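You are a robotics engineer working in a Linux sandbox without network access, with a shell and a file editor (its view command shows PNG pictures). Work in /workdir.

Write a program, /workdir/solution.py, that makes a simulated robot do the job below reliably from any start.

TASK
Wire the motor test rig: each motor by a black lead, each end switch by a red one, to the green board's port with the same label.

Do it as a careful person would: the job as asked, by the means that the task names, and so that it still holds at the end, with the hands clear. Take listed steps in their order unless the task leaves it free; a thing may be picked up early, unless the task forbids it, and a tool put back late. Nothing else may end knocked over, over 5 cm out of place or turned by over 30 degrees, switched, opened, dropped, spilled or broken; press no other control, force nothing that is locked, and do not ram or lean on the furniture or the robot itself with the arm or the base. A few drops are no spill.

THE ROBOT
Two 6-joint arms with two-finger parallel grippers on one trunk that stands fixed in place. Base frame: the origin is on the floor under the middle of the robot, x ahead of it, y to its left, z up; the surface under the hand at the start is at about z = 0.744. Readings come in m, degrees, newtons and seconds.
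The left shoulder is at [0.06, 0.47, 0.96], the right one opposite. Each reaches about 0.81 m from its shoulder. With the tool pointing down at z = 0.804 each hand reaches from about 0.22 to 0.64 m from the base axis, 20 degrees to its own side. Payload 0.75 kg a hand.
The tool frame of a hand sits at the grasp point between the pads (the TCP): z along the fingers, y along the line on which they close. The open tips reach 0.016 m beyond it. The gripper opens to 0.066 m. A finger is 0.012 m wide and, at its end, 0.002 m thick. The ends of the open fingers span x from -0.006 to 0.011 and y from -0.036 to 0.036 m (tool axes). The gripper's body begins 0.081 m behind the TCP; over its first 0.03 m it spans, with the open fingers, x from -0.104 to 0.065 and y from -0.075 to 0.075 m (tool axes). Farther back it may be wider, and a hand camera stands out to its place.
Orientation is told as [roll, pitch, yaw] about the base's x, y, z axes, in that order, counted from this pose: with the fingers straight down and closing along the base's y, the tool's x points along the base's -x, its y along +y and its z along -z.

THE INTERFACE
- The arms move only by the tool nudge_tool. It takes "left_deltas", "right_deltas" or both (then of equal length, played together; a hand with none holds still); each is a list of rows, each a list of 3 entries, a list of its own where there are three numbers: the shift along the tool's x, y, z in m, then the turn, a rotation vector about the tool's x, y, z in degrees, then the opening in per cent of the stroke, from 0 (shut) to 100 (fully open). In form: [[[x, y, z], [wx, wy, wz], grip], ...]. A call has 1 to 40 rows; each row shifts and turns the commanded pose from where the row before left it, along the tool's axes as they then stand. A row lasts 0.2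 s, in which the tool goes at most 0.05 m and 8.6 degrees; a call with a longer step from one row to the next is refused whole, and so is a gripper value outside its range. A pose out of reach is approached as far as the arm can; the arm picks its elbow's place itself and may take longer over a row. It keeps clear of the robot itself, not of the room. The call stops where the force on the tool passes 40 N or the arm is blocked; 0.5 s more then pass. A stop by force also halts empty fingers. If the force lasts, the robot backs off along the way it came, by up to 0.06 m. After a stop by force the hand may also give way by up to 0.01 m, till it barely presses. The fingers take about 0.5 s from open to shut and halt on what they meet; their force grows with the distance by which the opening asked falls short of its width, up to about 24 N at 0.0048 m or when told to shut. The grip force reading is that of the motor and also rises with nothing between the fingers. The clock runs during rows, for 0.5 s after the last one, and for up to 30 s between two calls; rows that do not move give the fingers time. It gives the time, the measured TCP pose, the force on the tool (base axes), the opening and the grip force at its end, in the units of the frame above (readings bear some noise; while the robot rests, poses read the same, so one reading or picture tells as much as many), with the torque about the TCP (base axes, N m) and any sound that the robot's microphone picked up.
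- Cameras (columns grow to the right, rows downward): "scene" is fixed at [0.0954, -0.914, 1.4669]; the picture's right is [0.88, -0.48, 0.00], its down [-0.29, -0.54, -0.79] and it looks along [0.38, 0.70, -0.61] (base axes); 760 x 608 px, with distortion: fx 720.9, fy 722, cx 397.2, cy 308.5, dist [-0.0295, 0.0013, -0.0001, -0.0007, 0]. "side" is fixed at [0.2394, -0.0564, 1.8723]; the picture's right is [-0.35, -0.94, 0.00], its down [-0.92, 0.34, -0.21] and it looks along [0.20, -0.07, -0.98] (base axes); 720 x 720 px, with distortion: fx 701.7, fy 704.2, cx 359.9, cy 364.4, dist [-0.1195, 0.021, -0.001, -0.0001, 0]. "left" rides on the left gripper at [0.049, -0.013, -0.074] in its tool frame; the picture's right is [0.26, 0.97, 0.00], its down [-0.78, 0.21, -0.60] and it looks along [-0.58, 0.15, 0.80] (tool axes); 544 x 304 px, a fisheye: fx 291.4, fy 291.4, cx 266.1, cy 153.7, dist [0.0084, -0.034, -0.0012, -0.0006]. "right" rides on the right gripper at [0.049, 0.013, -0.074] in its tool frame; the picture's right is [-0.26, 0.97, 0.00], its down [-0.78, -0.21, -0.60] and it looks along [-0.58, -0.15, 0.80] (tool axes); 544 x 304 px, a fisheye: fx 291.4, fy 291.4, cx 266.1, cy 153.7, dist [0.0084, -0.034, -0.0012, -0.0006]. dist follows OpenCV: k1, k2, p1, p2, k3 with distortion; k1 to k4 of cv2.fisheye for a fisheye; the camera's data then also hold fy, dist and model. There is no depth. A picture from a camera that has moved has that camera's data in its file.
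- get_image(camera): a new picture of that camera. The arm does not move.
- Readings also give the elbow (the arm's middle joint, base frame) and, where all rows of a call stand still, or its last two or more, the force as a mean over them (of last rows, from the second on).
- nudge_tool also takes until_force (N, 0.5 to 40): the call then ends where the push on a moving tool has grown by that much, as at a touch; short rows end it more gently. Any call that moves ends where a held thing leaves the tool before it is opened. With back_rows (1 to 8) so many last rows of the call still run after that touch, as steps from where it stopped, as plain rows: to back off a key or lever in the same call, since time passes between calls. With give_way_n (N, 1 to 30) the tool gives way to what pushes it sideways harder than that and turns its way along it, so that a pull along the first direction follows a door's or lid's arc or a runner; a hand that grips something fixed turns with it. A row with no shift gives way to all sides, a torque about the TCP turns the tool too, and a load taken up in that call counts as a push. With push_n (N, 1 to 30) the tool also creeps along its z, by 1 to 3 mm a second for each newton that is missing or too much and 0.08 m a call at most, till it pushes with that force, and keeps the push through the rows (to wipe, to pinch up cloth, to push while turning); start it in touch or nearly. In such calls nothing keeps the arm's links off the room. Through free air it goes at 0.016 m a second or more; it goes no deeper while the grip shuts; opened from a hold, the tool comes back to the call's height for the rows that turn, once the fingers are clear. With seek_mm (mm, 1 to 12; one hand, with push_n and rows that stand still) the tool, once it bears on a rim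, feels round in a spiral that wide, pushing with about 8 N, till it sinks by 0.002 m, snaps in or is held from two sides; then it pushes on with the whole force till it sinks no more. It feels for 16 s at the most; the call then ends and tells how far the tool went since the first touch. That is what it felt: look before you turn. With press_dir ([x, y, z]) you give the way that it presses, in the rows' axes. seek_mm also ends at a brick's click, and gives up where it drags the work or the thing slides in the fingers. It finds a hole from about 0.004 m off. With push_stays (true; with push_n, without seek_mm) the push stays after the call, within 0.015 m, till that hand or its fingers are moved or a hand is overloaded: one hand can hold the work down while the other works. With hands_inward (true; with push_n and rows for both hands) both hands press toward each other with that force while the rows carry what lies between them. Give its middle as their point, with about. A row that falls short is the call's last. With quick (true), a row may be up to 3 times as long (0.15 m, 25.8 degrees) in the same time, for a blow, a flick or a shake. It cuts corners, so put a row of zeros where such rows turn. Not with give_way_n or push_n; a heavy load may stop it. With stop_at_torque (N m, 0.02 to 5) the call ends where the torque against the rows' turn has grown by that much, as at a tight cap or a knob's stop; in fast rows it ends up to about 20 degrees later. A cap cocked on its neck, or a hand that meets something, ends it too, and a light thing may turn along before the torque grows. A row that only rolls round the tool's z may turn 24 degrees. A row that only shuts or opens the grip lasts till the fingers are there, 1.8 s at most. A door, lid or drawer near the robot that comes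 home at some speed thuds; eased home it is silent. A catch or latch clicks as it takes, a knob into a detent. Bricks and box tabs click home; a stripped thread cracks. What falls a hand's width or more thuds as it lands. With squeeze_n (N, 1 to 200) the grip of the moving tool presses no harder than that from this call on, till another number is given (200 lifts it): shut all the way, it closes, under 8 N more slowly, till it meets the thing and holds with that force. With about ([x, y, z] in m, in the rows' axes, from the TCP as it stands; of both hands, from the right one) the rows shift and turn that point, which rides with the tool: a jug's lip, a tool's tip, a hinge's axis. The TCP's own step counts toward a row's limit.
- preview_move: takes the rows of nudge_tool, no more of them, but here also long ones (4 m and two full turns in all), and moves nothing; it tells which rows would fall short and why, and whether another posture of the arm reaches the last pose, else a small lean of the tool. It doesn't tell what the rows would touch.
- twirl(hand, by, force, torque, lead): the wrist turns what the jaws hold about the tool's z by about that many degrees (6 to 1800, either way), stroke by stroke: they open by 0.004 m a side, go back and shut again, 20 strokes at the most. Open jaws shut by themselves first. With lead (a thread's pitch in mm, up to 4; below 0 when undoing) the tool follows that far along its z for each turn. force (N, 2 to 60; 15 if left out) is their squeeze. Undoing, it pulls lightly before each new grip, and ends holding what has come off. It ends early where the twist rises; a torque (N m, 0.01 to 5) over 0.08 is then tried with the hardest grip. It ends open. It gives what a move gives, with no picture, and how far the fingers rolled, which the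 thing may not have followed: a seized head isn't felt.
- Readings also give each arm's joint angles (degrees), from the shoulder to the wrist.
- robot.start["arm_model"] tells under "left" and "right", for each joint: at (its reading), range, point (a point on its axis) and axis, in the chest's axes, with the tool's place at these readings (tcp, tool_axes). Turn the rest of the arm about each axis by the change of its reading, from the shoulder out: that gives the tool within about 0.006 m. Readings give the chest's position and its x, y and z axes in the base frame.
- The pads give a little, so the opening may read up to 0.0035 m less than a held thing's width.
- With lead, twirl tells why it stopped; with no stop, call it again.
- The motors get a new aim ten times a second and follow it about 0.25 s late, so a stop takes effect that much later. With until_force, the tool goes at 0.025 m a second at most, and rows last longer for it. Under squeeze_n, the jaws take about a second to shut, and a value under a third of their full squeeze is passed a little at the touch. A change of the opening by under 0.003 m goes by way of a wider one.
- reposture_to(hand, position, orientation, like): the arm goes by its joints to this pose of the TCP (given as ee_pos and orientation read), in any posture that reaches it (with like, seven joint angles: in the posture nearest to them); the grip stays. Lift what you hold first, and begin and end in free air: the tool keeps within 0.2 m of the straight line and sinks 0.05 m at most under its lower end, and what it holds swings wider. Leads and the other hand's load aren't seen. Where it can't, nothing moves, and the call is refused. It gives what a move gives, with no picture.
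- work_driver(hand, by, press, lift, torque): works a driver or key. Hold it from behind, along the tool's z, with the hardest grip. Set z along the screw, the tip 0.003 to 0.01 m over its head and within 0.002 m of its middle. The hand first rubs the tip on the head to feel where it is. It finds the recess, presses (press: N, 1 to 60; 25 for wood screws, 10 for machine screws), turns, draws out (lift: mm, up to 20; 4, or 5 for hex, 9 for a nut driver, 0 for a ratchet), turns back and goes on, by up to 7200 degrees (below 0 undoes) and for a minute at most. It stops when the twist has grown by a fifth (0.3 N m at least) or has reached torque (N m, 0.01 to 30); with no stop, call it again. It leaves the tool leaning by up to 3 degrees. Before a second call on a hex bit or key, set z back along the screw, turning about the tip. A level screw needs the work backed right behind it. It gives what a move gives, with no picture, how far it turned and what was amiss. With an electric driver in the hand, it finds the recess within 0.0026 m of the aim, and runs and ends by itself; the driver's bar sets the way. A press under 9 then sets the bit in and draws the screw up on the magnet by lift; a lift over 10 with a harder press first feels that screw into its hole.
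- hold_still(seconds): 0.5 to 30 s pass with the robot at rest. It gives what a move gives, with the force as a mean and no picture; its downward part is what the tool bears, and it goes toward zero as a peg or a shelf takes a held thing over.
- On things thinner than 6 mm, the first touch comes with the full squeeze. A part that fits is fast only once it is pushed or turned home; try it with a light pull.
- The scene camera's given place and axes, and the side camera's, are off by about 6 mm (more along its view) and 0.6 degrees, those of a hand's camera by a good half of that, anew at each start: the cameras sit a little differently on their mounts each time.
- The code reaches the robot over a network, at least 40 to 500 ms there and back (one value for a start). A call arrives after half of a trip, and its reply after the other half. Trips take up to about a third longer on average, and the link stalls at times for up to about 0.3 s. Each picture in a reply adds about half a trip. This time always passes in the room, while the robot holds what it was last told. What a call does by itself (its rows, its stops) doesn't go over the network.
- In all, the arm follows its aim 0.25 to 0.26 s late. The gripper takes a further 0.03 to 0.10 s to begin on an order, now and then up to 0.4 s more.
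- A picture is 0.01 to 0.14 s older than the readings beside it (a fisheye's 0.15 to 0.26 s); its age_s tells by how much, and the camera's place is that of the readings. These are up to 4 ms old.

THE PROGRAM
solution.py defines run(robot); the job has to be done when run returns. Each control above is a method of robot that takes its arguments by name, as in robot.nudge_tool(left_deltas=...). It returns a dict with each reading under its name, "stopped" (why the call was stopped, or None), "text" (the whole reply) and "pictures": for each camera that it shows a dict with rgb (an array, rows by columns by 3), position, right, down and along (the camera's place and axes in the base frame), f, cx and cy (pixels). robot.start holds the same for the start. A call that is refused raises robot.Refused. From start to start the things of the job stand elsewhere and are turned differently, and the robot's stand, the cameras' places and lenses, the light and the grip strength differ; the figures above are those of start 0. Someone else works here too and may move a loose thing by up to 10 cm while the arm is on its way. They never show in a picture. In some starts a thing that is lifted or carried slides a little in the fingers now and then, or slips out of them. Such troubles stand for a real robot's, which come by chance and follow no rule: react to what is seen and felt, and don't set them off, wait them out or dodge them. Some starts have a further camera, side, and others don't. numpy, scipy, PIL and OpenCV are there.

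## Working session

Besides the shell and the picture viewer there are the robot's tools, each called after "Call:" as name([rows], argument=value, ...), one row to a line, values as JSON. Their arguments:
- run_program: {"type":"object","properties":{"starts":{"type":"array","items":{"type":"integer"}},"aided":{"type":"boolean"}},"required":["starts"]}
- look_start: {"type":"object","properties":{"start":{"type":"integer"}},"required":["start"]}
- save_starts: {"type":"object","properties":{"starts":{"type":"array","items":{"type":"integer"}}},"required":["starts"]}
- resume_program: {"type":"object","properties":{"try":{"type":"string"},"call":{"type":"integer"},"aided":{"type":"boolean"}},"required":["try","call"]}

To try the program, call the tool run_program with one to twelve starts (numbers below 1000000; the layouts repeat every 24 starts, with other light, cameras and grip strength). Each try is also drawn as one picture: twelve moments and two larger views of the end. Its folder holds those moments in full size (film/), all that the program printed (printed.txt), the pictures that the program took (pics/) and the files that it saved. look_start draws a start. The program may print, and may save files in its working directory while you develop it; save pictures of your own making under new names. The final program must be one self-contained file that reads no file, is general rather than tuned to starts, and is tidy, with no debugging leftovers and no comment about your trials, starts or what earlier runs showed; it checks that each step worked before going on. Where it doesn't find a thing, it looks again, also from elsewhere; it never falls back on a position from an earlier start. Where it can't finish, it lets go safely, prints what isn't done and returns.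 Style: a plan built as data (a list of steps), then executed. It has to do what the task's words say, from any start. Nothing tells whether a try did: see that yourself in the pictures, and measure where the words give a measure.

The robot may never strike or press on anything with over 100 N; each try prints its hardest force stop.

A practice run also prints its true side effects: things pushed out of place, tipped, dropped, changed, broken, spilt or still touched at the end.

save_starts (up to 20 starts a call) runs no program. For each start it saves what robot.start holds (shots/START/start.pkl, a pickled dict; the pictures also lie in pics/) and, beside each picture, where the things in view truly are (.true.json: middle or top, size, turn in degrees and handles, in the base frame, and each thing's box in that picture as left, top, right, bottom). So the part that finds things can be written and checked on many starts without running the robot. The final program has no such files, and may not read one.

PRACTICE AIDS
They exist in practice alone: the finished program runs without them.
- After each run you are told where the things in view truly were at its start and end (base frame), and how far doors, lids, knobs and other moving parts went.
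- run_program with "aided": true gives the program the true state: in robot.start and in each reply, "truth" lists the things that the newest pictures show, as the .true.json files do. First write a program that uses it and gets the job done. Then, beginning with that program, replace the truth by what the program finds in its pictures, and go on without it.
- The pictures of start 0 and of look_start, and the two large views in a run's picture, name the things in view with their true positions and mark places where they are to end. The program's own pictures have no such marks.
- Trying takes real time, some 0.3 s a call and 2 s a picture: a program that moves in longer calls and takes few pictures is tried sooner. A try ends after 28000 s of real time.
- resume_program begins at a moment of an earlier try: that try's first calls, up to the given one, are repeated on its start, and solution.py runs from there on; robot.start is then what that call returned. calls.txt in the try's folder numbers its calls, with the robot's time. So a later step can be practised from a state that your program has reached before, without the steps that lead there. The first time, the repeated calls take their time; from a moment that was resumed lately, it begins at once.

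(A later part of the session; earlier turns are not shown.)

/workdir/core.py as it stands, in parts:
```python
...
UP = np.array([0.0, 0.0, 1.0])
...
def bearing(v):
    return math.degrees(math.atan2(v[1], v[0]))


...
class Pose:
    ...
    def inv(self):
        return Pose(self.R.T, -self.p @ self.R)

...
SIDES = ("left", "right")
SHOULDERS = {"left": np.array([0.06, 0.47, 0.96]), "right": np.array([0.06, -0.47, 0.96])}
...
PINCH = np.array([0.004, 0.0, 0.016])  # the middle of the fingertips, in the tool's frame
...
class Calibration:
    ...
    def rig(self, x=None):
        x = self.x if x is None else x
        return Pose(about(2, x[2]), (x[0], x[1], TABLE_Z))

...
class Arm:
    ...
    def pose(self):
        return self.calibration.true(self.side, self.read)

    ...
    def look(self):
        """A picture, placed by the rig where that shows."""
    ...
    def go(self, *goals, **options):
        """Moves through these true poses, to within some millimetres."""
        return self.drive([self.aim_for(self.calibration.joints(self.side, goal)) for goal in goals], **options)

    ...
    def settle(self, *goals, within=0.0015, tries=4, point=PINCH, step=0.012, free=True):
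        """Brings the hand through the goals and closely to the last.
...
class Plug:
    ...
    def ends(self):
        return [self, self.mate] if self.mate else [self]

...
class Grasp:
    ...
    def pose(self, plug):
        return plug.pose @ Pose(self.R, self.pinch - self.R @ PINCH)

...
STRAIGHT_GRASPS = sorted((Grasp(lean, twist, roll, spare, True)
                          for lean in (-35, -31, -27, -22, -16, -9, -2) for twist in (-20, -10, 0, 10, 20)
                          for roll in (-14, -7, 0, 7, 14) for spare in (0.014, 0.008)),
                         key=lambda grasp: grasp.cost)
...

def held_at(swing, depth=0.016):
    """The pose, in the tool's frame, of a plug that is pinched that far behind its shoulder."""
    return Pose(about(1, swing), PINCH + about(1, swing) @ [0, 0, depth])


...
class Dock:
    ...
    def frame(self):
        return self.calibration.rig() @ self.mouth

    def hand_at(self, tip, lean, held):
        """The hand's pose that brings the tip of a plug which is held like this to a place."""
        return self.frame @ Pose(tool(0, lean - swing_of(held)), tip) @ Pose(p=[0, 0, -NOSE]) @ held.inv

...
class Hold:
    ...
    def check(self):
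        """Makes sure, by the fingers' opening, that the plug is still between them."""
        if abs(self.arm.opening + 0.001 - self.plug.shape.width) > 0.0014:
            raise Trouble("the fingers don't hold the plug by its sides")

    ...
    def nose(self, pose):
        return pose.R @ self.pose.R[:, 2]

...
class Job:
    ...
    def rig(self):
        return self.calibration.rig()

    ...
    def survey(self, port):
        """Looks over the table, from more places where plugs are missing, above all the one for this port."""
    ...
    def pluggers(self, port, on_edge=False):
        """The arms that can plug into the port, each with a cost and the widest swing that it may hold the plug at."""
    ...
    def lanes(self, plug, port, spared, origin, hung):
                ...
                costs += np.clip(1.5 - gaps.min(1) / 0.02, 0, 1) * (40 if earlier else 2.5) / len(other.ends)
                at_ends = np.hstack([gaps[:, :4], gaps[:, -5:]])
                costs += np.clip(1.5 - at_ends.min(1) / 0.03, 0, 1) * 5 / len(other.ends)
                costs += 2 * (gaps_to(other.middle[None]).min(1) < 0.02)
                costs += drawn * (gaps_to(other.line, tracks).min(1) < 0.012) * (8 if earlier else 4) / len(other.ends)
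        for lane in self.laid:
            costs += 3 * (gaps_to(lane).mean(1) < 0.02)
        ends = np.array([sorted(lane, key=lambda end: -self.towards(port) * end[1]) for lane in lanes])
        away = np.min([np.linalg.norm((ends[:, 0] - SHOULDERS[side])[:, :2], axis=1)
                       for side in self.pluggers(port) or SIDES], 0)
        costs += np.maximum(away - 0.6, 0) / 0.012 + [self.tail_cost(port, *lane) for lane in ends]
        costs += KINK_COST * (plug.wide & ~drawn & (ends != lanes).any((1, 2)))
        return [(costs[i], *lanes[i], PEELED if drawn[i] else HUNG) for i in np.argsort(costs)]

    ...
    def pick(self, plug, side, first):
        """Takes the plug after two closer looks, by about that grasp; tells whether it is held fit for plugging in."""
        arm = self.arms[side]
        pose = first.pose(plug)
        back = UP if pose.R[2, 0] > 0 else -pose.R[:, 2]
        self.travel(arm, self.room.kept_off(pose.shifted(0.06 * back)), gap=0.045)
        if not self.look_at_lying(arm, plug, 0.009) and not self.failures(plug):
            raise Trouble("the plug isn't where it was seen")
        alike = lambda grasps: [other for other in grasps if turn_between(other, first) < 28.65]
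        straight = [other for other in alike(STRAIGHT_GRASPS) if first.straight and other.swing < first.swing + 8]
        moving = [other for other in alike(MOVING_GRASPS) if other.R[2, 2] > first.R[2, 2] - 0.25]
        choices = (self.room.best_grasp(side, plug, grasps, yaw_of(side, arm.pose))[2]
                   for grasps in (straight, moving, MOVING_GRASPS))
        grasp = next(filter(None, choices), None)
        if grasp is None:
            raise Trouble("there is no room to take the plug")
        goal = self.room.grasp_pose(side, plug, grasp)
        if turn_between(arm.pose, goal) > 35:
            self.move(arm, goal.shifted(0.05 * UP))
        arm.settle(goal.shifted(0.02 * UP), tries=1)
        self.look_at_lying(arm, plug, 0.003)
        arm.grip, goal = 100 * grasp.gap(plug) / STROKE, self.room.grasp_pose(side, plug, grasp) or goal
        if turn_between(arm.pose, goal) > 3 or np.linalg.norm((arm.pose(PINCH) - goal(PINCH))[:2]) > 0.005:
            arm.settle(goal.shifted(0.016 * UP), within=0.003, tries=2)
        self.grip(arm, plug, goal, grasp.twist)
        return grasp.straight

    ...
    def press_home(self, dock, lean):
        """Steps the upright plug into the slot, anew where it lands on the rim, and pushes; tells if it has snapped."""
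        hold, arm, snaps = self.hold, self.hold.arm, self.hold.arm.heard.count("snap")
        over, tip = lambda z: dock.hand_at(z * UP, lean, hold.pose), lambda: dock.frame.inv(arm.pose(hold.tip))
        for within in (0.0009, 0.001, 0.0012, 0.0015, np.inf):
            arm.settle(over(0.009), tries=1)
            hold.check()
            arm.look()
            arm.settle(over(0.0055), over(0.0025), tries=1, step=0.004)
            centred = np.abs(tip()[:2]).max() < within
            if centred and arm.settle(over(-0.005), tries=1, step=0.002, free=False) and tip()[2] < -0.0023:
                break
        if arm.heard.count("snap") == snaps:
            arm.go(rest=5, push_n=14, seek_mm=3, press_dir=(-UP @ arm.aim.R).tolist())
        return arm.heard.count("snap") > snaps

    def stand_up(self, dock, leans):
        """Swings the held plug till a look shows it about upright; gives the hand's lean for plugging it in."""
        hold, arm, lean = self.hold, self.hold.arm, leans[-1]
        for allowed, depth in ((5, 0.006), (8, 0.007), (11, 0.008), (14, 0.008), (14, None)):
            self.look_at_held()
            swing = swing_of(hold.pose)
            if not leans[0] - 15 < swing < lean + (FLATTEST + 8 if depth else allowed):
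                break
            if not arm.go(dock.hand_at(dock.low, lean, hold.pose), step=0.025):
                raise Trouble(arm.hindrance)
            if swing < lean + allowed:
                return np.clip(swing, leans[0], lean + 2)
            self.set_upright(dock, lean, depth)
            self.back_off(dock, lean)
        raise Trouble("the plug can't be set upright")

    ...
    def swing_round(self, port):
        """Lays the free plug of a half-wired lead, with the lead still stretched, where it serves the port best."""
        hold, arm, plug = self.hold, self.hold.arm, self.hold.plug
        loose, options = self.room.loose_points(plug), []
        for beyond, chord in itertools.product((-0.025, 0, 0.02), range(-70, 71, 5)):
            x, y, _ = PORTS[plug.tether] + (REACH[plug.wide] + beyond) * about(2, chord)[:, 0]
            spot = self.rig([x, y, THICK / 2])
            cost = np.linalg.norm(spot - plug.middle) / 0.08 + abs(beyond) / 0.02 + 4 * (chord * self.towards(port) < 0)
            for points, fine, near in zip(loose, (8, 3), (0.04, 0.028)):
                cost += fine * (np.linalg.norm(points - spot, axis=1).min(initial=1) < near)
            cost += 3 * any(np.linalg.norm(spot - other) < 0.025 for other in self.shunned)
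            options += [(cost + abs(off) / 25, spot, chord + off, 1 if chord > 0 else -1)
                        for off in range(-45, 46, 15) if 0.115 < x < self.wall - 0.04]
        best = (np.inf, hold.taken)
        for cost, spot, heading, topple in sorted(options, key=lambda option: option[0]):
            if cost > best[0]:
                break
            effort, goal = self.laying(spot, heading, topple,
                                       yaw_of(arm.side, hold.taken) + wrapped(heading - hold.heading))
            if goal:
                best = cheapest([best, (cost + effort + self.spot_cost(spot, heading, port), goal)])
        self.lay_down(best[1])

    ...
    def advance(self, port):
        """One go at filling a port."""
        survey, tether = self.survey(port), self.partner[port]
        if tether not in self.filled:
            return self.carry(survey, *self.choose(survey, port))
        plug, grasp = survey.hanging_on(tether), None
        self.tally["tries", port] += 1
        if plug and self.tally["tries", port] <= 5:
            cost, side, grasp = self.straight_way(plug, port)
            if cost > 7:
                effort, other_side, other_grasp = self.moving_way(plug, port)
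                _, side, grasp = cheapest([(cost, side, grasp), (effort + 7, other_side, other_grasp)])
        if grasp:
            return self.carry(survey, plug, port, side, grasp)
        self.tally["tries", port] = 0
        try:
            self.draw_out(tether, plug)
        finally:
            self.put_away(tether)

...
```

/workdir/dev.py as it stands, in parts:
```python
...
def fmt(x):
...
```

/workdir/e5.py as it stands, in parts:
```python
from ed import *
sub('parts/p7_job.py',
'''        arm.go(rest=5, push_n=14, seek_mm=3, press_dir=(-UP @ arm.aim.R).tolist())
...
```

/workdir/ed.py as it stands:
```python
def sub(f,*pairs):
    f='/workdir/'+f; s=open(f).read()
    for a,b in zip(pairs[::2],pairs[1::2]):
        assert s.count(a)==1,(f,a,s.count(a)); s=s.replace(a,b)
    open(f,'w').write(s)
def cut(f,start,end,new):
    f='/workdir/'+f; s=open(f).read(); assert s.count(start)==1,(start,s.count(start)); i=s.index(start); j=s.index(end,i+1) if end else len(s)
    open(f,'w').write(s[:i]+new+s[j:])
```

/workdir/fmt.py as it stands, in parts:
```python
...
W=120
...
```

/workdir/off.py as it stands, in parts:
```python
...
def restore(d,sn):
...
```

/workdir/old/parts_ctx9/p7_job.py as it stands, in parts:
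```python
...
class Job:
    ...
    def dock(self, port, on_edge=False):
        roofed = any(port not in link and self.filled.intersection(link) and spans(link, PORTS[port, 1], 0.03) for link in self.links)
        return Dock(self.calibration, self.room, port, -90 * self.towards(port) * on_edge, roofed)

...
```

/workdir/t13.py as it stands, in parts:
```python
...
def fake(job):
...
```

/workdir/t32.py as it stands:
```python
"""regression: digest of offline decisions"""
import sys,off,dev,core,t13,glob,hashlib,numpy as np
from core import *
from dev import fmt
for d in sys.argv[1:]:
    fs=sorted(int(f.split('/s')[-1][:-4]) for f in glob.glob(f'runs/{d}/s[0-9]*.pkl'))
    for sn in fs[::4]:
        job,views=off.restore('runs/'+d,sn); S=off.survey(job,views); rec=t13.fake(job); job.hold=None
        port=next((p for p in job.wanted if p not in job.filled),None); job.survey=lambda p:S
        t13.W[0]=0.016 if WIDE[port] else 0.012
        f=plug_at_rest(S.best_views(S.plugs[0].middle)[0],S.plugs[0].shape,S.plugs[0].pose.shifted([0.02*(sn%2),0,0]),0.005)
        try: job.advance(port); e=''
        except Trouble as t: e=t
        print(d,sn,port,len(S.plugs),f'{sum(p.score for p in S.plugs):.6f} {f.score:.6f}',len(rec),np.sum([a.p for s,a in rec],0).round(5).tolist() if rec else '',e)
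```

```bash
cd /workdir && cat > e6.py <<'EOF'
from ed import *
cut('parts/p7_job.py','        hold, arm, snaps = self.hold','    def stand_up(','''        hold, arm, snaps = self.hold, self.hold.arm, self.hold.arm.heard.count("snap")
        over = lambda z: dock.hand_at(z * UP, lean, hold.pose)
        tip = lambda: dock.frame.inv(arm.pose(hold.tip))
        for within in (0.0009, 0.001, 0.0012, 0.0015, np.inf):
            arm.settle(over(0.009), tries=1)
            hold.check()
            arm.look()
            arm.settle(over(0.0055), over(0.0025), tries=1, step=0.004)
            lowered = np.abs(tip()[:2]).max() < within and arm.settle(over(-0.005), tries=1, step=0.002, free=False)
            if arm.heard.count("snap") > snaps:
                return True
            if lowered and tip()[2] < -0.0023:
                break
        arm.go(rest=5, push_n=14, seek_mm=3, press_dir=(-UP @ arm.aim.R).tolist())
        return arm.heard.count("snap") > snaps

''')
sub('parts/p7_job.py',
'''        straight = [other for other in alike(STRAIGHT_GRASPS) if first.straight and other.swing < first.swing + 8]
''','''        widest = first.swing + (0 if plug.shape.on_edge else 7)
        straight = [other for other in alike(STRAIGHT_GRASPS) if first.straight and other.swing <= widest]
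''',
'''            if cost > 7:
''','''            bearable = 5 + 2 * self.tally["tries", port] + 3 * plug.shape.on_edge
            if cost > bearable:
''','(effort + 7, other_side','(effort + bearable, other_side',
'''        away = np.min([np.linalg.norm((ends[:, 0] - SHOULDERS[side])[:, :2], axis=1)
                       for side in self.pluggers(port) or SIDES], 0)
''','''        away = from_shoulders(ends[:, 0], self.pluggers(port))
''',
'''            cost += 3 * any(np.linalg.norm(spot - other) < 0.025 for other in self.shunned)
''','''            cost += 3 * any(np.linalg.norm(spot - other) < 0.025 for other in self.shunned)
            if plug.shape.on_edge:  # its lead may stand it on its edge again
                cost += max(from_shoulders(spot, self.pluggers(port, True)) - 0.63, 0) / 0.015
''',
'def held_at(','''def from_shoulders(spots, sides):
    """How far spots lie from the nearest of these arms' shoulders, or of both if none is named, seen from above."""
    return np.min([np.linalg.norm((spots - SHOULDERS[side])[..., :2], axis=-1) for side in sides or SIDES], 0)


def held_at(''')
EOF
python3 e6.py; python3 fmt.py; cat parts/p*.py > core.py; cat > t35.py <<'EOF'
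import sys,off,dev,core,t13,glob,time,numpy as np
from core import *
from dev import fmt
for a in sys.argv[1:]:
    d,sn,w=a.split(':'); job,views=off.restore('runs/'+d,int(sn)); S=off.survey(job,views); rec=t13.fake(job); job.hold=None
    port=next(p for p in job.wanted if p not in job.filled); job.survey=lambda p:S; t13.W[0]=float(w)/1000; out=[]; t=time.time()
    lg=job.let_go
    def let_go(*x): out.append(('let go',job.rig.inv(job.hold.arm.pose(PINCH))*1000,round(bearing(job.hold.nose(job.hold.arm.pose))))); lg(*x)
    job.let_go=let_go; pk=job.pick
    def pick(*x): out.append(fmt(x)); return pk(*x)
    job.pick=pick
    try: job.advance(port); e=''
    except Trouble as t_: e=t_
    print(a,port,out,sorted(job.filled),e,f'{time.time()-t:.0f}s')
EOF
(python3 t35.py 032_start58:931:16 032_start58:772:10 032_start58:800:10 032_start58:833:10 032_start58:897:10 030_start20:681:10 030_start20:712:10 030_start20:984:10 030_start20:835:16 032_start61:652:10 > /tmp/a.txt 2>&1 & python3 t32.py 031_start31 031_start46 > /tmp/new2.txt 2>&1; wait); cut -c1-220 /tmp/a.txt; diff /tmp/new.txt /tmp/new2.txt && echo same
```

```text
032_start58:931:16 0 [('let go', array([135.6, 569.5,   9.3]), 116)] [1, 2, 4, 5, 7, 8, 10, 11]  0s
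032_start58:772:10 0 ['(Be[145.7  61.8   8.5]h-36,right,Gs74t0c0.8)', ('let go', array([-30. ,  54.2,  39.5]), -130)] [0, 1, 2, 4, 5, 6, 7, 8, 10, 11]  1s
032_start58:800:10 0 ['(Be[178.3  97.    8.6]h-22,right,Gs74t0c1.7)', ('let go', array([-31.5,  54.7,  39. ]), -129)] [0, 1, 2, 4, 5, 6, 7, 8, 10, 11]  1s
032_start58:833:10 0 ['(Be[240.2 167.6   9.4]h-8,left,Gm57t0c0.8)', ('let go', array([219.5, 117.2,  30.7]), -68)] [1, 2, 4, 5, 6, 7, 8, 10, 11]  1s
032_start58:897:10 0 ['(Be[254.  245.2   9.3]h14,left,Gm57t0c0.8)', ('let go', array([219.4, 117.3,  30.5]), -68)] [1, 2, 4, 5, 6, 7, 8, 10, 11]  0s
030_start20:681:10 0 ['(Be[135.   64.4   8.6]h-20,left,Gm90t0c0.0)', ('let go', array([139.8,  96.6,  24.8]), -38)] [1, 2, 4, 5, 6, 7, 8, 10, 11]  1s
030_start20:712:10 0 ['(Be[215.6 135.5   9.5]h4,left,Gm70t0c0.5)', ('let go', array([236.3, 191.7,  21.6]), -23)] [1, 2, 4, 5, 6, 7, 8, 10, 11]  1s
030_start20:984:10 0 ['(Be[168.   61.4   8.4]h-24,left,Gs74t-20c3.6)', ('let go', array([-29.4,  57.8,  38.1]), 94)] [0, 1, 2, 4, 5, 6, 7, 8, 10, 11]  0s
030_start20:835:16 0 [('let go', array([157.6, -60.9,  13.1]), -101)] [1, 2, 4, 5, 7, 8, 10, 11]  0s
032_start61:652:10 1 ['(Be[162.5  -3.7   9.4]h17,right,Gm90t0c0.0)', ('let go', array([117.2,  19.6,  24.7]), 48)] [2, 4, 5, 7, 8, 10, 11]  1s
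same
```

```bash
cd /workdir && cp core.py solution.py && cp -r parts old/parts_ctx14c; cd /tmp && python3 -c "import runpy; runpy.run_path('/workdir/solution.py')['run']" && echo ok; cd /workdir; grep -n -i "open(\|pickle\|imwrite\|sys\.\|start [0-9]\|trial\|debug" solution.py; grep -n "#" solution.py | grep -v "\-\-\-\-" | cut -c1-150; tail -75 solution.py
```

```text
ok
23:DOWN = np.diag([-1.0, 1.0, -1.0])  # the tool's axes with the fingers straight down
239:# Its frame has the origin on the table under the plank's middle, x towards the wall and y along the plank.
248:WIDE = np.array([1, 1, 1, 1, 0, 0] * 2, bool)  # the motors' ports and theirs on the board, for the black leads
249:# From a port's mouth to the edge against which a held plug is set upright: the port's own, or the heat sink's.
251:# The label beside each port: middle x, middle y, z, size x, size y.
256:# Boxes standing on the table: middle x, middle y, top z, size x, size y.
320:THICK, BODY, NOSE = 0.011, 0.0197, 0.0073  # a plug's thickness, and the lengths of its body and its nose
463:UPPER, FORE, HAND = 0.3059, 0.3, 0.2  # from the shoulder to the elbow, on to the wrist, and on to the TCP
464:LONGEST = 0.592  # from the shoulder to the wrist
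466:PINCH = np.array([0.004, 0.0, 0.016])  # the middle of the fingertips, in the tool's frame
540:# The corners of the convex parts of one shut finger, in millimetres.
1118:# Boxes round the hand's body, in the tool's frame: from x, to x, half the width, from z, to z.
1184:# In these the fingers lean towards the plug's tip, and so carry it farther.
1313:FLATTEST = 56  # degrees off upright from which a held plug can still be set upright against an edge
1314:REACH = {wide: length - 0.065 for wide, length in Survey.LENGTH.items()}  # of a half-wired lead over the table
1315:SPAN = {wide: length + 0.036 for wide, length in Survey.LENGTH.items()}  # from a held plug to the tip of the other
1316:DRAG = 0.03  # how far a lead is pulled along as it is laid, so that its last plug comes into line
1318:# Ways to turn a plug while its lead is lifted: cost, pitch, roll and spin.
1319:# A lead that hangs from a dipping plug keeps a kink.
1322:KINK_COST = 4  # for hanging a lead from the plug that goes in second: its kink would stand that plug on its edge
1323:HUNG, PEELED = 1.0, 0.45  # how far along its arc a lead is lifted to hang free, or to swing about its other end
1326:# Poses from which a hand looks at the rig to learn its arm's errors: yaw, lean, x and z in the rig's frame.
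1466:        self.bystanders = []  # where the other leads' plugs lay when a plug was last taken
1467:        self.shunned = []  # places from which a plug didn't get into a port
1468:        self.laid = []  # the lines along which leads have been laid, the latest last
2095:            if plug.shape.on_edge:  # its lead may stand it on its edge again
        finally:
            self.put_away(tether)

    def fill(self, *ports):
        """Goes on till these ports have their plugs, and so have all that were filled before."""
        self.wanted += ports
        while not self.filled.issuperset(self.wanted):
            if self.goes_left == 0 or any(arm.reply["t"] > MOST_SECONDS for arm in self.arms.values()):
                raise Trouble("too many goes have failed")
            self.goes_left -= 1
            try:
                self.advance(next(port for port in self.wanted if port not in self.filled))
            except (Trouble, self.robot.Refused, ValueError, LookupError) as trouble:
                print("Another go is needed:", trouble)
            if any("pop" in arm.heard for arm in self.arms.values()):
                self.check_ports()

    def verify(self):
        """Looks at all ports, and fills those again that have lost their plug."""
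        self.check_ports()
        while not self.filled.issuperset(self.wanted):
            self.fill()
            self.check_ports()

    def clear_hands(self):
        """Takes both hands up and to the sides."""
        for arm in self.arms.values():
            self.park(arm)

    def give_up(self):
        """Lays down what is held and takes the hands out of the way, as far as that still works."""
        with contextlib.suppress(Trouble, self.robot.Refused):
            if self.hold:
                self.lay_down(self.hold.taken)
        with contextlib.suppress(Trouble, self.robot.Refused):
            if self.room:
                self.clear_hands()

    def execute(self, plan):
        for step, *arguments in plan:
            getattr(self, step)(*arguments)


def port_name(port):
    y = PORTS[port, 1]
    kind = "board's" if port < len(BOARD_PORTS) else "motor's" if WIDE[port] else "switch's"
    return "the %s port %.0f mm %s of the rig's middle" % (kind, 1000 * abs(y), "left" if y > 0 else "right")


PREPARATION = [("find_rig",), ("calibrate", "left"), ("calibrate", "right"), ("read_labels",)]


def wiring_plan(links):
    """The steps that wire these pairs of a part's port and the board's port.

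    The red leads come first, as the black ones will stand in front of their ports; both begin at the board,
    so that neither has to pass the other. The black leads follow from the middle outwards, each from its motor."""
    red = [link for link in links if not WIDE[link[0]]]
    black = sorted((link for link in links if WIDE[link[0]]), key=lambda link: abs(PORTS[link[0], 1]))
    ports = [board for _, board in red] + [switch for switch, _ in red[::-1]]
    ports += [port for link in black for port in link]
    return [("fill", port) for port in ports] + [("verify",), ("clear_hands",)]


def run(robot):
    """Wires the rig, and prints what isn't done if it can't finish."""
    job = Job(robot)
    try:
        job.execute(PREPARATION)
        job.execute(wiring_plan(job.links))
    except Exception as trouble:
        print("Stopping:", trouble)
        job.give_up()
    missing = [port for port in range(len(PORTS)) if port not in job.filled]
    print("Not done: no plug is in " + ", ".join(map(port_name, missing)) if missing else "All six leads are wired.")grep: warning: stray \ before -
grep: warning: stray \ before -
grep: warning: stray \ before -
```

Call:
run_program(starts=[121,124,125,126,128,131,132,134,136,138,140,142], aided=false)

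```text
start 121: the program ran to its end; ended at 1810 s after 981 calls; force stops 0; side effects: none; picture: runs/033_start121/film.png
truly, at the start (base frame, m): motor lead middle [0.512, -0.136, 0.744]; motor plug middle [0.538, 0.04, 0.745], turned -3.0 degrees; motor plug middle [0.469, -0.309, 0.745], turned -18.0 degrees; motor lead middle [0.561, -0.432, 0.743]; motor plug middle [0.596, -0.261, 0.745], turned -23.0 degrees; motor plug middle [0.564, -0.61, 0.745], turned 6.0 degrees; motor lead middle [0.595, -0.001, 0.743]; motor plug middle [0.66, 0.166, 0.745], turned -22.0 degrees; motor plug middle [0.534, -0.169, 0.745], turned -19.0 degrees; motor lead middle [0.615, -0.495, 0.743]; motor plug middle [0.637, -0.317, 0.745], turned -7.0 degrees; motor plug middle [0.594, -0.672, 0.745], turned -7.0 degrees; switch lead middle [0.532, -0.096, 0.743]; switch plug middle [0.58, 0.057, 0.745], turned -10.0 degrees; switch plug middle [0.47, -0.247, 0.745], turned -18.0 degrees; switch lead middle [0.586, -0.339, 0.743]
truly, at the end (base frame, m): motor lead middle [0.387, -0.132, 0.847]; motor plug middle [0.356, -0.015, 0.809], turned 89.0 degrees; motor plug middle [0.346, -0.25, 0.776], turned -90.0 degrees; motor lead middle [0.375, -0.326, 0.857]; motor plug middle [0.345, -0.21, 0.774], turned 91.0 degrees; motor plug middle [0.357, -0.445, 0.809], turned -90.0 degrees; motor lead middle [0.37, -0.059, 0.862]; motor plug middle [0.356, 0.055, 0.808], turned 90.0 degrees; motor plug middle [0.346, -0.17, 0.774], turned -89.0 degrees; motor lead middle [0.377, -0.401, 0.859]; motor plug middle [0.346, -0.29, 0.774], turned 91.0 degrees; motor plug middle [0.357, -0.515, 0.809], turned -90.0 degrees; switch lead middle [0.418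, -0.171, 0.824]; switch plug middle [0.351, -0.088, 0.773], turned 89.0 degrees; switch plug middle [0.417, -0.28, 0.775], turned -90.0 degrees; switch lead middle [0.414, -0.29, 0.828]
Another go is needed: the fingers hold no plug
Another go is needed: the fingers hold no plug
Another go is needed: the fingers hold no plug
All six leads are wired.

start 124: the program ran to its end; ended at 3746 s after 1842 calls; force stops 0; side effects: none; picture: runs/033_start124/film.png
truly, at the start (base frame, m): motor lead middle [0.455, 0.307, 0.744]; motor plug middle [0.493, 0.481, 0.745], turned -12.0 degrees; motor plug middle [0.418, 0.132, 0.745], turned -12.0 degrees; motor lead middle [0.459, -0.189, 0.743]; motor plug middle [0.436, -0.012, 0.745], turned 7.0 degrees; motor plug middle [0.481, -0.366, 0.745], turned 7.0 degrees; motor lead middle [0.509, 0.205, 0.743]; motor plug middle [0.498, 0.384, 0.745], turned 1.0 degrees; motor plug middle [0.532, 0.029, 0.745], turned 9.0 degrees; motor lead middle [0.577, -0.222, 0.743]; motor plug middle [0.55, -0.045, 0.745], turned 9.0 degrees; motor plug middle [0.604, -0.398, 0.745], turned 9.0 degrees; switch lead middle [0.46, 0.284, 0.743]; switch plug middle [0.437, 0.445, 0.745], turned 8.0 degrees; switch plug middle [0.479, 0.121, 0.745], turned 8.0 degrees; switch lead middle [0.442, -0.245, 0.743]
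truly, at the end (base frame, m): motor lead middle [0.329, 0.115, 0.847]; motor plug middle [0.295, 0.0, 0.774], turned 90.0 degrees; motor plug middle [0.306, 0.235, 0.809], turned -90.0 degrees; motor lead middle [0.335, -0.076, 0.845]; motor plug middle [0.295, 0.04, 0.774], turned 91.0 degrees; motor plug middle [0.306, -0.195, 0.809], turned -90.0 degrees; motor lead middle [0.329, 0.188, 0.814]; motor plug middle [0.306, 0.305, 0.809], turned 90.0 degrees; motor plug middle [0.295, 0.081, 0.776], turned -89.0 degrees; motor lead middle [0.415, -0.199, 0.801]; motor plug middle [0.533, -0.089, 0.746], turned -40.0 degrees; motor plug middle [0.306, -0.265, 0.808], turned -90.0 degrees; switch lead middle [0.369, 0.081, 0.782]; switch plug middle [0.3, 0.162, 0.773], turned 90.0 degrees; switch plug middle [0.366, -0.03, 0.775], turned -90.0 degrees; switch lead middle [0.375, -0.034, 0.808]
Another go is needed: the fingers don't hold the plug by its sides
Another go is needed: the fingers hold no plug
Another go is needed: the fingers don't hold the plug by its sides
Another go is needed: the fingers hold no plug
Another go is needed: the fingers don't hold the plug by its sides
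Another go is needed: the fingers hold no plug
Stopping: too many goes have failed
Not done: no plug is in the board's port 60 mm right of the rig's middle

start 125: the program ran to its end; ended at 1547 s after 858 calls; force stops 0; side effects: none; picture: runs/033_start125/film.png
truly, at the start (base frame, m): motor lead middle [0.538, -0.05, 0.743]; motor plug middle [0.558, 0.128, 0.745], turned -6.0 degrees; motor plug middle [0.519, -0.227, 0.745], turned -6.0 degrees; motor lead middle [0.519, -0.334, 0.743]; motor plug middle [0.465, -0.164, 0.745], turned 16.0 degrees; motor plug middle [0.572, -0.504, 0.745], turned 18.0 degrees; motor lead middle [0.566, 0.046, 0.743]; motor plug middle [0.565, 0.225, 0.745], turned 0.0 degrees; motor plug middle [0.567, -0.132, 0.745], turned 0.0 degrees; motor lead middle [0.598, -0.421, 0.743]; motor plug middle [0.61, -0.243, 0.745], turned -4.0 degrees; motor plug middle [0.585, -0.599, 0.745], turned -4.0 degrees; switch lead middle [0.525, 0.015, 0.743]; switch plug middle [0.521, 0.179, 0.745], turned 1.0 degrees; switch plug middle [0.527, -0.148, 0.748], turned -4.0 degrees; switch lead middle [0.495, -0.399, 0.744]
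truly, at the end (base frame, m): motor lead middle [0.391, -0.137, 0.833]; motor plug middle [0.356, -0.015, 0.809], turned 90.0 degrees; motor plug middle [0.345, -0.25, 0.774], turned -89.0 degrees; motor lead middle [0.368, -0.325, 0.86]; motor plug middle [0.345, -0.21, 0.774], turned 90.0 degrees; motor plug middle [0.356, -0.445, 0.809], turned -90.0 degrees; motor lead middle [0.368, -0.059, 0.863]; motor plug middle [0.356, 0.055, 0.809], turned 90.0 degrees; motor plug middle [0.345, -0.17, 0.774], turned -90.0 degrees; motor lead middle [0.37, -0.401, 0.862]; motor plug middle [0.345, -0.29, 0.774], turned 91.0 degrees; motor plug middle [0.356, -0.515, 0.809], turned -90.0 degrees; switch lead middle [0.414, -0.169, 0.824]; switch plug middle [0.35, -0.088, 0.773], turned 90.0 degrees; switch plug middle [0.416, -0.28, 0.774], turned -90.0 degrees; switch lead middle [0.41, -0.29, 0.829]
All six leads are wired.

start 126: the program ran to its end; ended at 1488 s after 868 calls; force stops 0; side effects: none; picture: runs/033_start126/film.png
truly, at the start (base frame, m): motor lead middle [0.563, -0.06, 0.743]; motor plug middle [0.53, 0.116, 0.745], turned 12.0 degrees; motor plug middle [0.6, -0.234, 0.745], turned 12.0 degrees; motor lead middle [0.442, -0.398, 0.743]; motor plug middle [0.425, -0.221, 0.745], turned 4.0 degrees; motor plug middle [0.465, -0.575, 0.745], turned 8.0 degrees; motor lead middle [0.59, 0.069, 0.743]; motor plug middle [0.583, 0.247, 0.745], turned -1.0 degrees; motor plug middle [0.629, -0.102, 0.745], turned 24.0 degrees; motor lead middle [0.558, -0.339, 0.743]; motor plug middle [0.559, -0.16, 0.745], turned 4.0 degrees; motor plug middle [0.543, -0.517, 0.745], turned -6.0 degrees; switch lead middle [0.426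, 0.013, 0.743]; switch plug middle [0.429, 0.177, 0.745], turned -1.0 degrees; switch plug middle [0.423, -0.15, 0.745], turned -1.0 degrees; switch lead middle [0.417, -0.468, 0.746]
truly, at the end (base frame, m): motor lead middle [0.338, -0.084, 0.843]; motor plug middle [0.306, 0.035, 0.809], turned 89.0 degrees; motor plug middle [0.295, -0.2, 0.774], turned -90.0 degrees; motor lead middle [0.321, -0.351, 0.863]; motor plug middle [0.296, -0.24, 0.775], turned 90.0 degrees; motor plug middle [0.307, -0.465, 0.809], turned -90.0 degrees; motor lead middle [0.324, -0.009, 0.86]; motor plug middle [0.306, 0.105, 0.808], turned 89.0 degrees; motor plug middle [0.296, -0.12, 0.774], turned -90.0 degrees; motor lead middle [0.325, -0.277, 0.858]; motor plug middle [0.296, -0.16, 0.775], turned 90.0 degrees; motor plug middle [0.307, -0.395, 0.809], turned -89.0 degrees; switch lead middle [0.36, -0.12, 0.83]; switch plug middle [0.3, -0.038, 0.773], turned 90.0 degrees; switch plug middle [0.366, -0.23, 0.774], turned -90.0 degrees; switch lead middle [0.359, -0.242, 0.83]
Another go is needed: the plug sits badly in the fingers
All six leads are wired.

start 128: the program ran to its end; ended at 1766 s after 879 calls; force stops 0; side effects: none; picture: runs/033_start128/film.png
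truly, at the start (base frame, m): motor lead middle [0.547, 0.192, 0.743]; motor plug middle [0.497, 0.364, 0.745], turned 15.0 degrees; motor plug middle [0.593, 0.02, 0.745], turned 15.0 degrees; motor lead middle [0.493, -0.219, 0.743]; motor plug middle [0.478, -0.041, 0.745], turned 5.0 degrees; motor plug middle [0.508, -0.397, 0.745], turned 5.0 degrees; motor lead middle [0.515, 0.179, 0.744]; motor plug middle [0.622, 0.316, 0.745], turned -52.0 degrees; motor plug middle [0.477, 0.016, 0.745], turned 6.0 degrees; motor lead middle [0.532, -0.172, 0.743]; motor plug middle [0.519, 0.006, 0.745], turned 4.0 degrees; motor plug middle [0.545, -0.35, 0.745], turned 4.0 degrees; switch lead middle [0.42, 0.211, 0.743]; switch plug middle [0.41, 0.374, 0.745], turned 3.0 degrees; switch plug middle [0.43, 0.048, 0.745], turned 3.0 degrees; switch lead middle [0.427, -0.224, 0.743]
truly, at the end (base frame, m): motor lead middle [0.324, 0.19, 0.86]; motor plug middle [0.307, 0.305, 0.809], turned 90.0 degrees; motor plug middle [0.295, 0.08, 0.774], turned -90.0 degrees; motor lead middle [0.318, -0.15, 0.862]; motor plug middle [0.295, -0.04, 0.774], turned 90.0 degrees; motor plug middle [0.306, -0.265, 0.809], turned -90.0 degrees; motor lead middle [0.338, 0.116, 0.843]; motor plug middle [0.306, 0.235, 0.809], turned 90.0 degrees; motor plug middle [0.296, 0.0, 0.774], turned -90.0 degrees; motor lead middle [0.321, -0.075, 0.858]; motor plug middle [0.295, 0.04, 0.774], turned 90.0 degrees; motor plug middle [0.306, -0.195, 0.809], turned -89.0 degrees; switch lead middle [0.365, 0.081, 0.823]; switch plug middle [0.3, 0.162, 0.773], turned 89.0 degrees; switch plug middle [0.366, -0.03, 0.774], turned -91.0 degrees; switch lead middle [0.356, -0.039, 0.832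]
All six leads are wired.

start 131: the program ran to its end; ended at 1398 s after 852 calls; force stops 0; side effects: none; picture: runs/033_start131/film.png
truly, at the start (base frame, m): motor lead middle [0.508, 0.283, 0.743]; motor plug middle [0.527, 0.46, 0.745], turned -6.0 degrees; motor plug middle [0.49, 0.105, 0.745], turned -6.0 degrees; motor lead middle [0.482, -0.254, 0.743]; motor plug middle [0.522, -0.08, 0.745], turned -13.0 degrees; motor plug middle [0.441, -0.428, 0.745], turned -13.0 degrees; motor lead middle [0.55, 0.219, 0.743]; motor plug middle [0.595, 0.392, 0.745], turned -15.0 degrees; motor plug middle [0.505, 0.046, 0.745], turned -15.0 degrees; motor lead middle [0.594, -0.108, 0.743]; motor plug middle [0.57, 0.069, 0.745], turned 8.0 degrees; motor plug middle [0.619, -0.285, 0.745], turned 8.0 degrees; switch lead middle [0.432, 0.184, 0.743]; switch plug middle [0.438, 0.348, 0.745], turned -2.0 degrees; switch plug middle [0.427, 0.021, 0.745], turned -2.0 degrees; switch lead middle [0.441, -0.18, 0.743]
truly, at the end (base frame, m): motor lead middle [0.32, 0.191, 0.862]; motor plug middle [0.306, 0.305, 0.808], turned 90.0 degrees; motor plug middle [0.296, 0.08, 0.775], turned -90.0 degrees; motor lead middle [0.32, -0.077, 0.858]; motor plug middle [0.295, 0.04, 0.774], turned 91.0 degrees; motor plug middle [0.306, -0.195, 0.809], turned -90.0 degrees; motor lead middle [0.337, 0.116, 0.845]; motor plug middle [0.306, 0.235, 0.809], turned 90.0 degrees; motor plug middle [0.296, 0.0, 0.774], turned -90.0 degrees; motor lead middle [0.32, -0.15, 0.861]; motor plug middle [0.295, -0.04, 0.774], turned 90.0 degrees; motor plug middle [0.307, -0.265, 0.809], turned -90.0 degrees; switch lead middle [0.359,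 0.08, 0.831]; switch plug middle [0.3, 0.162, 0.774], turned 89.0 degrees; switch plug middle [0.366, -0.03, 0.774], turned -90.0 degrees; switch lead middle [0.356, -0.039, 0.832]
All six leads are wired.

start 132: the program ran to its end; ended at 2076 s after 1131 calls; force stops 0; side effects: none; picture: runs/033_start132/film.png
truly, at the start (base frame, m): motor lead middle [0.521, 0.022, 0.743]; motor plug middle [0.496, 0.199, 0.745], turned 8.0 degrees; motor plug middle [0.546, -0.154, 0.745], turned 8.0 degrees; motor lead middle [0.514, -0.415, 0.743]; motor plug middle [0.557, -0.243, 0.745], turned -18.0 degrees; motor plug middle [0.497, -0.592, 0.745], turned 3.0 degrees; motor lead middle [0.622, -0.029, 0.743]; motor plug middle [0.579, 0.144, 0.745], turned 14.0 degrees; motor plug middle [0.665, -0.202, 0.745], turned 14.0 degrees; motor lead middle [0.563, -0.471, 0.743]; motor plug middle [0.574, -0.293, 0.745], turned -3.0 degrees; motor plug middle [0.553, -0.649, 0.745], turned -3.0 degrees; switch lead middle [0.479, -0.108, 0.743]; switch plug middle [0.483, 0.056, 0.745], turned -1.0 degrees; switch plug middle [0.475, -0.271, 0.745], turned -2.0 degrees; switch lead middle [0.469, -0.355, 0.746]
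truly, at the end (base frame, m): motor lead middle [0.386, -0.135, 0.847]; motor plug middle [0.357, -0.016, 0.809], turned 90.0 degrees; motor plug middle [0.345, -0.25, 0.774], turned -90.0 degrees; motor lead middle [0.367, -0.326, 0.859]; motor plug middle [0.345, -0.21, 0.774], turned 91.0 degrees; motor plug middle [0.356, -0.445, 0.808], turned -90.0 degrees; motor lead middle [0.375, -0.058, 0.858]; motor plug middle [0.356, 0.055, 0.809], turned 90.0 degrees; motor plug middle [0.345, -0.17, 0.774], turned -90.0 degrees; motor lead middle [0.369, -0.401, 0.862]; motor plug middle [0.345, -0.29, 0.774], turned 91.0 degrees; motor plug middle [0.356, -0.515, 0.809], turned -89.0 degrees; switch lead middle [0.412, -0.168, 0.825]; switch plug middle [0.35, -0.088, 0.773], turned 90.0 degrees; switch plug middle [0.416, -0.28, 0.774], turned -90.0 degrees; switch lead middle [0.413, -0.291, 0.825]
Another go is needed: the fingers hold no plug
All six leads are wired.

start 134: the program ran to its end; ended at 1443 s after 886 calls; force stops 0; side effects: none; picture: runs/033_start134/film.png
truly, at the start (base frame, m): motor lead middle [0.52, 0.126, 0.743]; motor plug middle [0.518, 0.304, 0.745], turned 2.0 degrees; motor plug middle [0.513, -0.051, 0.745], turned -1.0 degrees; motor lead middle [0.5, -0.345, 0.743]; motor plug middle [0.521, -0.168, 0.745], turned -7.0 degrees; motor plug middle [0.479, -0.523, 0.745], turned -7.0 degrees; motor lead middle [0.482, 0.163, 0.745]; motor plug middle [0.421, 0.331, 0.745], turned 16.0 degrees; motor plug middle [0.557, 0.001, 0.746], turned 27.0 degrees; motor lead middle [0.577, -0.339, 0.743]; motor plug middle [0.614, -0.164, 0.745], turned -12.0 degrees; motor plug middle [0.54, -0.513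, 0.745], turned -12.0 degrees; switch lead middle [0.462, 0.182, 0.743]; switch plug middle [0.474, 0.345, 0.745], turned -4.0 degrees; switch plug middle [0.45, 0.019, 0.745], turned -4.0 degrees; switch lead middle [0.435, -0.242, 0.743]
truly, at the end (base frame, m): motor lead middle [0.336, 0.016, 0.846]; motor plug middle [0.306, 0.134, 0.809], turned 90.0 degrees; motor plug middle [0.295, -0.1, 0.774], turned -90.0 degrees; motor lead middle [0.321, -0.25, 0.861]; motor plug middle [0.295, -0.14, 0.774], turned 90.0 degrees; motor plug middle [0.306, -0.365, 0.809], turned -89.0 degrees; motor lead middle [0.32, 0.09, 0.861]; motor plug middle [0.306, 0.205, 0.809], turned 88.0 degrees; motor plug middle [0.295, -0.02, 0.774], turned -91.0 degrees; motor lead middle [0.322, -0.177, 0.857]; motor plug middle [0.295, -0.06, 0.774], turned 90.0 degrees; motor plug middle [0.306, -0.295, 0.808], turned -89.0 degrees; switch lead middle [0.358, -0.02, 0.831]; switch plug middle [0.3, 0.062, 0.773], turned 89.0 degrees; switch plug middle [0.366, -0.13, 0.775], turned -89.0 degrees; switch lead middle [0.359, -0.141, 0.829]
All six leads are wired.

start 136: the program ran to its end; ended at 1555 s after 867 calls; force stops 0; side effects: none; picture: runs/033_start136/film.png
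truly, at the start (base frame, m): motor lead middle [0.603, -0.054, 0.743]; motor plug middle [0.609, 0.124, 0.745], turned -2.0 degrees; motor plug middle [0.596, -0.233, 0.745], turned -2.0 degrees; motor lead middle [0.433, -0.51, 0.743]; motor plug middle [0.46, -0.333, 0.745], turned -5.0 degrees; motor plug middle [0.394, -0.684, 0.745], turned -14.0 degrees; motor lead middle [0.53, -0.036, 0.743]; motor plug middle [0.569, 0.138, 0.745], turned -13.0 degrees; motor plug middle [0.49, -0.21, 0.745], turned -13.0 degrees; motor lead middle [0.513, -0.463, 0.743]; motor plug middle [0.481, -0.287, 0.745], turned 11.0 degrees; motor plug middle [0.544, -0.639, 0.745], turned 10.0 degrees; switch lead middle [0.485, 0.011, 0.743]; switch plug middle [0.448, 0.17, 0.745], turned 13.0 degrees; switch plug middle [0.524, -0.148, 0.746], turned 14.0 degrees; switch lead middle [0.447, -0.319, 0.743]
truly, at the end (base frame, m): motor lead middle [0.32, -0.059, 0.862]; motor plug middle [0.306, 0.055, 0.809], turned 90.0 degrees; motor plug middle [0.295, -0.17, 0.774], turned -89.0 degrees; motor lead middle [0.318, -0.401, 0.863]; motor plug middle [0.295, -0.29, 0.774], turned 91.0 degrees; motor plug middle [0.306, -0.515, 0.809], turned -90.0 degrees; motor lead middle [0.337, -0.133, 0.847]; motor plug middle [0.306, -0.015, 0.809], turned 89.0 degrees; motor plug middle [0.296, -0.25, 0.775], turned -90.0 degrees; motor lead middle [0.318, -0.326, 0.86]; motor plug middle [0.295, -0.21, 0.774], turned 91.0 degrees; motor plug middle [0.307, -0.445, 0.809], turned -90.0 degrees; switch lead middle [0.362, -0.17, 0.826]; switch plug middle [0.3, -0.088, 0.773], turned 90.0 degrees; switch plug middle [0.366, -0.28, 0.774], turned -90.0 degrees; switch lead middle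 [0.364, -0.29, 0.828]
Another go is needed: the fingers hold no plug
All six leads are wired.

start 138: the program ran to its end; ended at 2382 s after 1184 calls; force stops 0; side effects: none; picture: runs/033_start138/film.png
truly, at the start (base frame, m): motor lead middle [0.477, -0.082, 0.743]; motor plug middle [0.48, 0.096, 0.745], turned -1.0 degrees; motor plug middle [0.474, -0.26, 0.745], turned -1.0 degrees; motor lead middle [0.492, -0.346, 0.743]; motor plug middle [0.529, -0.172, 0.745], turned -15.0 degrees; motor plug middle [0.463, -0.523, 0.745], turned -9.0 degrees; motor lead middle [0.587, 0.113, 0.743]; motor plug middle [0.572, 0.291, 0.745], turned 5.0 degrees; motor plug middle [0.602, -0.065, 0.745], turned 5.0 degrees; motor lead middle [0.586, -0.298, 0.743]; motor plug middle [0.64, -0.128, 0.745], turned -17.0 degrees; motor plug middle [0.533, -0.469, 0.745], turned -17.0 degrees; switch lead middle [0.521, -0.016, 0.743]; switch plug middle [0.528, 0.146, 0.745], turned 6.0 degrees; switch plug middle [0.501, -0.177, 0.745], turned -3.0 degrees; switch lead middle [0.49, -0.444, 0.743]
truly, at the end (base frame, m): motor lead middle [0.366, -0.01, 0.864]; motor plug middle [0.356, 0.105, 0.809], turned 89.0 degrees; motor plug middle [0.345, -0.12, 0.774], turned -90.0 degrees; motor lead middle [0.357, -0.351, 0.865]; motor plug middle [0.345, -0.24, 0.774], turned 91.0 degrees; motor plug middle [0.356, -0.465, 0.809], turned -90.0 degrees; motor lead middle [0.389, -0.083, 0.838]; motor plug middle [0.356, 0.034, 0.809], turned 88.0 degrees; motor plug middle [0.345, -0.2, 0.774], turned -91.0 degrees; motor lead middle [0.383, -0.276, 0.851]; motor plug middle [0.345, -0.16, 0.774], turned 90.0 degrees; motor plug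 middle [0.356, -0.395, 0.809], turned -89.0 degrees; switch lead middle [0.416, -0.118, 0.824]; switch plug middle [0.35, -0.038, 0.773], turned 89.0 degrees; switch plug middle [0.417, -0.23, 0.775], turned -89.0 degrees; switch lead middle [0.418, -0.231, 0.814]
Another go is needed: the fingers hold no plug
Another go is needed: the fingers hold no plug
Another go is needed: the plug can't be set upright
All six leads are wired.

start 140: the program ran to its end; ended at 1694 s after 891 calls; force stops 0; side effects: none; picture: runs/033_start140/film.png
truly, at the start (base frame, m): motor lead middle [0.416, 0.328, 0.743]; motor plug middle [0.417, 0.507, 0.745], turned -1.0 degrees; motor plug middle [0.414, 0.15, 0.748], turned -1.0 degrees; motor lead middle [0.596, -0.141, 0.743]; motor plug middle [0.591, 0.038, 0.745], turned 2.0 degrees; motor plug middle [0.601, -0.319, 0.745], turned 2.0 degrees; motor lead middle [0.573, 0.281, 0.743]; motor plug middle [0.533, 0.455, 0.745], turned 13.0 degrees; motor plug middle [0.612, 0.107, 0.745], turned 13.0 degrees; motor lead middle [0.548, -0.22, 0.743]; motor plug middle [0.541, -0.042, 0.745], turned 2.0 degrees; motor plug middle [0.556, -0.398, 0.745], turned 2.0 degrees; switch lead middle [0.422, 0.167, 0.743]; switch plug middle [0.426, 0.331, 0.745], turned -1.0 degrees; switch plug middle [0.418, 0.004, 0.745], turned -1.0 degrees; switch lead middle [0.453, -0.242, 0.743]
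truly, at the end (base frame, m): motor lead middle [0.32, 0.191, 0.861]; motor plug middle [0.295, 0.08, 0.774], turned 90.0 degrees; motor plug middle [0.306, 0.305, 0.808], turned -90.0 degrees; motor lead middle [0.324, -0.15, 0.862]; motor plug middle [0.296, -0.04, 0.774], turned 91.0 degrees; motor plug middle [0.307, -0.265, 0.809], turned -90.0 degrees; motor lead middle [0.338, 0.117, 0.842]; motor plug middle [0.306, 0.235, 0.809], turned 90.0 degrees; motor plug middle [0.296, 0.0, 0.774], turned -90.0 degrees; motor lead middle [0.321, -0.076, 0.859]; motor plug middle [0.295, 0.04, 0.774], turned 91.0 degrees; motor plug middle [0.306, -0.195, 0.809], turned -90.0 degrees; switch lead middle [0.361, 0.08, 0.829]; switch plug middle [0.3, 0.162, 0.773], turned 90.0 degrees; switch plug middle [0.367, -0.03, 0.775], turned -90.0 degrees; switch lead middle [0.359, -0.039, 0.831]
All six leads are wired.

start 142: the program ran to its end; ended at 3646 s after 1855 calls; force stops 0; side effects: none; picture: runs/033_start142/film.png
truly, at the start (base frame, m): motor lead middle [0.649, 0.003, 0.743]; motor plug middle [0.676, 0.179, 0.745], turned -14.0 degrees; motor plug middle [0.642, -0.175, 0.745], turned 0.0 degrees; motor lead middle [0.552, -0.362, 0.743]; motor plug middle [0.567, -0.184, 0.745], turned -5.0 degrees; motor plug middle [0.537, -0.54, 0.745], turned -5.0 degrees; motor lead middle [0.62, 0.123, 0.743]; motor plug middle [0.665, 0.296, 0.745], turned -14.0 degrees; motor plug middle [0.575, -0.05, 0.745], turned -15.0 degrees; motor lead middle [0.48, -0.336, 0.744]; motor plug middle [0.508, -0.16, 0.745], turned -10.0 degrees; motor plug middle [0.452, -0.513, 0.745], turned -7.0 degrees; switch lead middle [0.501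, 0.097, 0.743]; switch plug middle [0.498, 0.26, 0.745], turned 1.0 degrees; switch plug middle [0.504, -0.067, 0.745], turned 1.0 degrees; switch lead middle [0.481, -0.399, 0.743]
truly, at the end (base frame, m): motor lead middle [0.461, 0.066, 0.836]; motor plug middle [0.357, 0.155, 0.809], turned 90.0 degrees; motor plug middle [0.563, -0.019, 0.753], turned 28.0 degrees; motor lead middle [0.556, -0.339, 0.743]; motor plug middle [0.554, -0.161, 0.745], turned -1.0 degrees; motor plug middle [0.56, -0.518, 0.745], turned 1.0 degrees; motor lead middle [0.387, -0.032, 0.843]; motor plug middle [0.356, 0.085, 0.809], turned 90.0 degrees; motor plug middle [0.345, -0.15, 0.774], turned -90.0 degrees; motor lead middle [0.373, -0.226, 0.857]; motor plug middle [0.345, -0.11, 0.774], turned 90.0 degrees; motor plug middle [0.356, -0.345, 0.809], turned -89.0 degrees; switch lead middle [0.417, -0.07, 0.823]; switch plug middle [0.351, 0.012, 0.773], turned 89.0 degrees; switch plug middle [0.416, -0.18, 0.774], turned -90.0 degrees; switch lead middle [0.418, -0.185, 0.82]
Another go is needed: the port is out of the arm's reach
Another go is needed: the fingers hold no plug
Another go is needed: the arm falls short
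Another go is needed: the plug isn't where it was seen
Stopping: too many goes have failed
Not done: no plug is in the board's port 60 mm left of the rig's middle, the board's port 60 mm right of the rig's middle, the motor's port 285 mm right of the rig's middle
```

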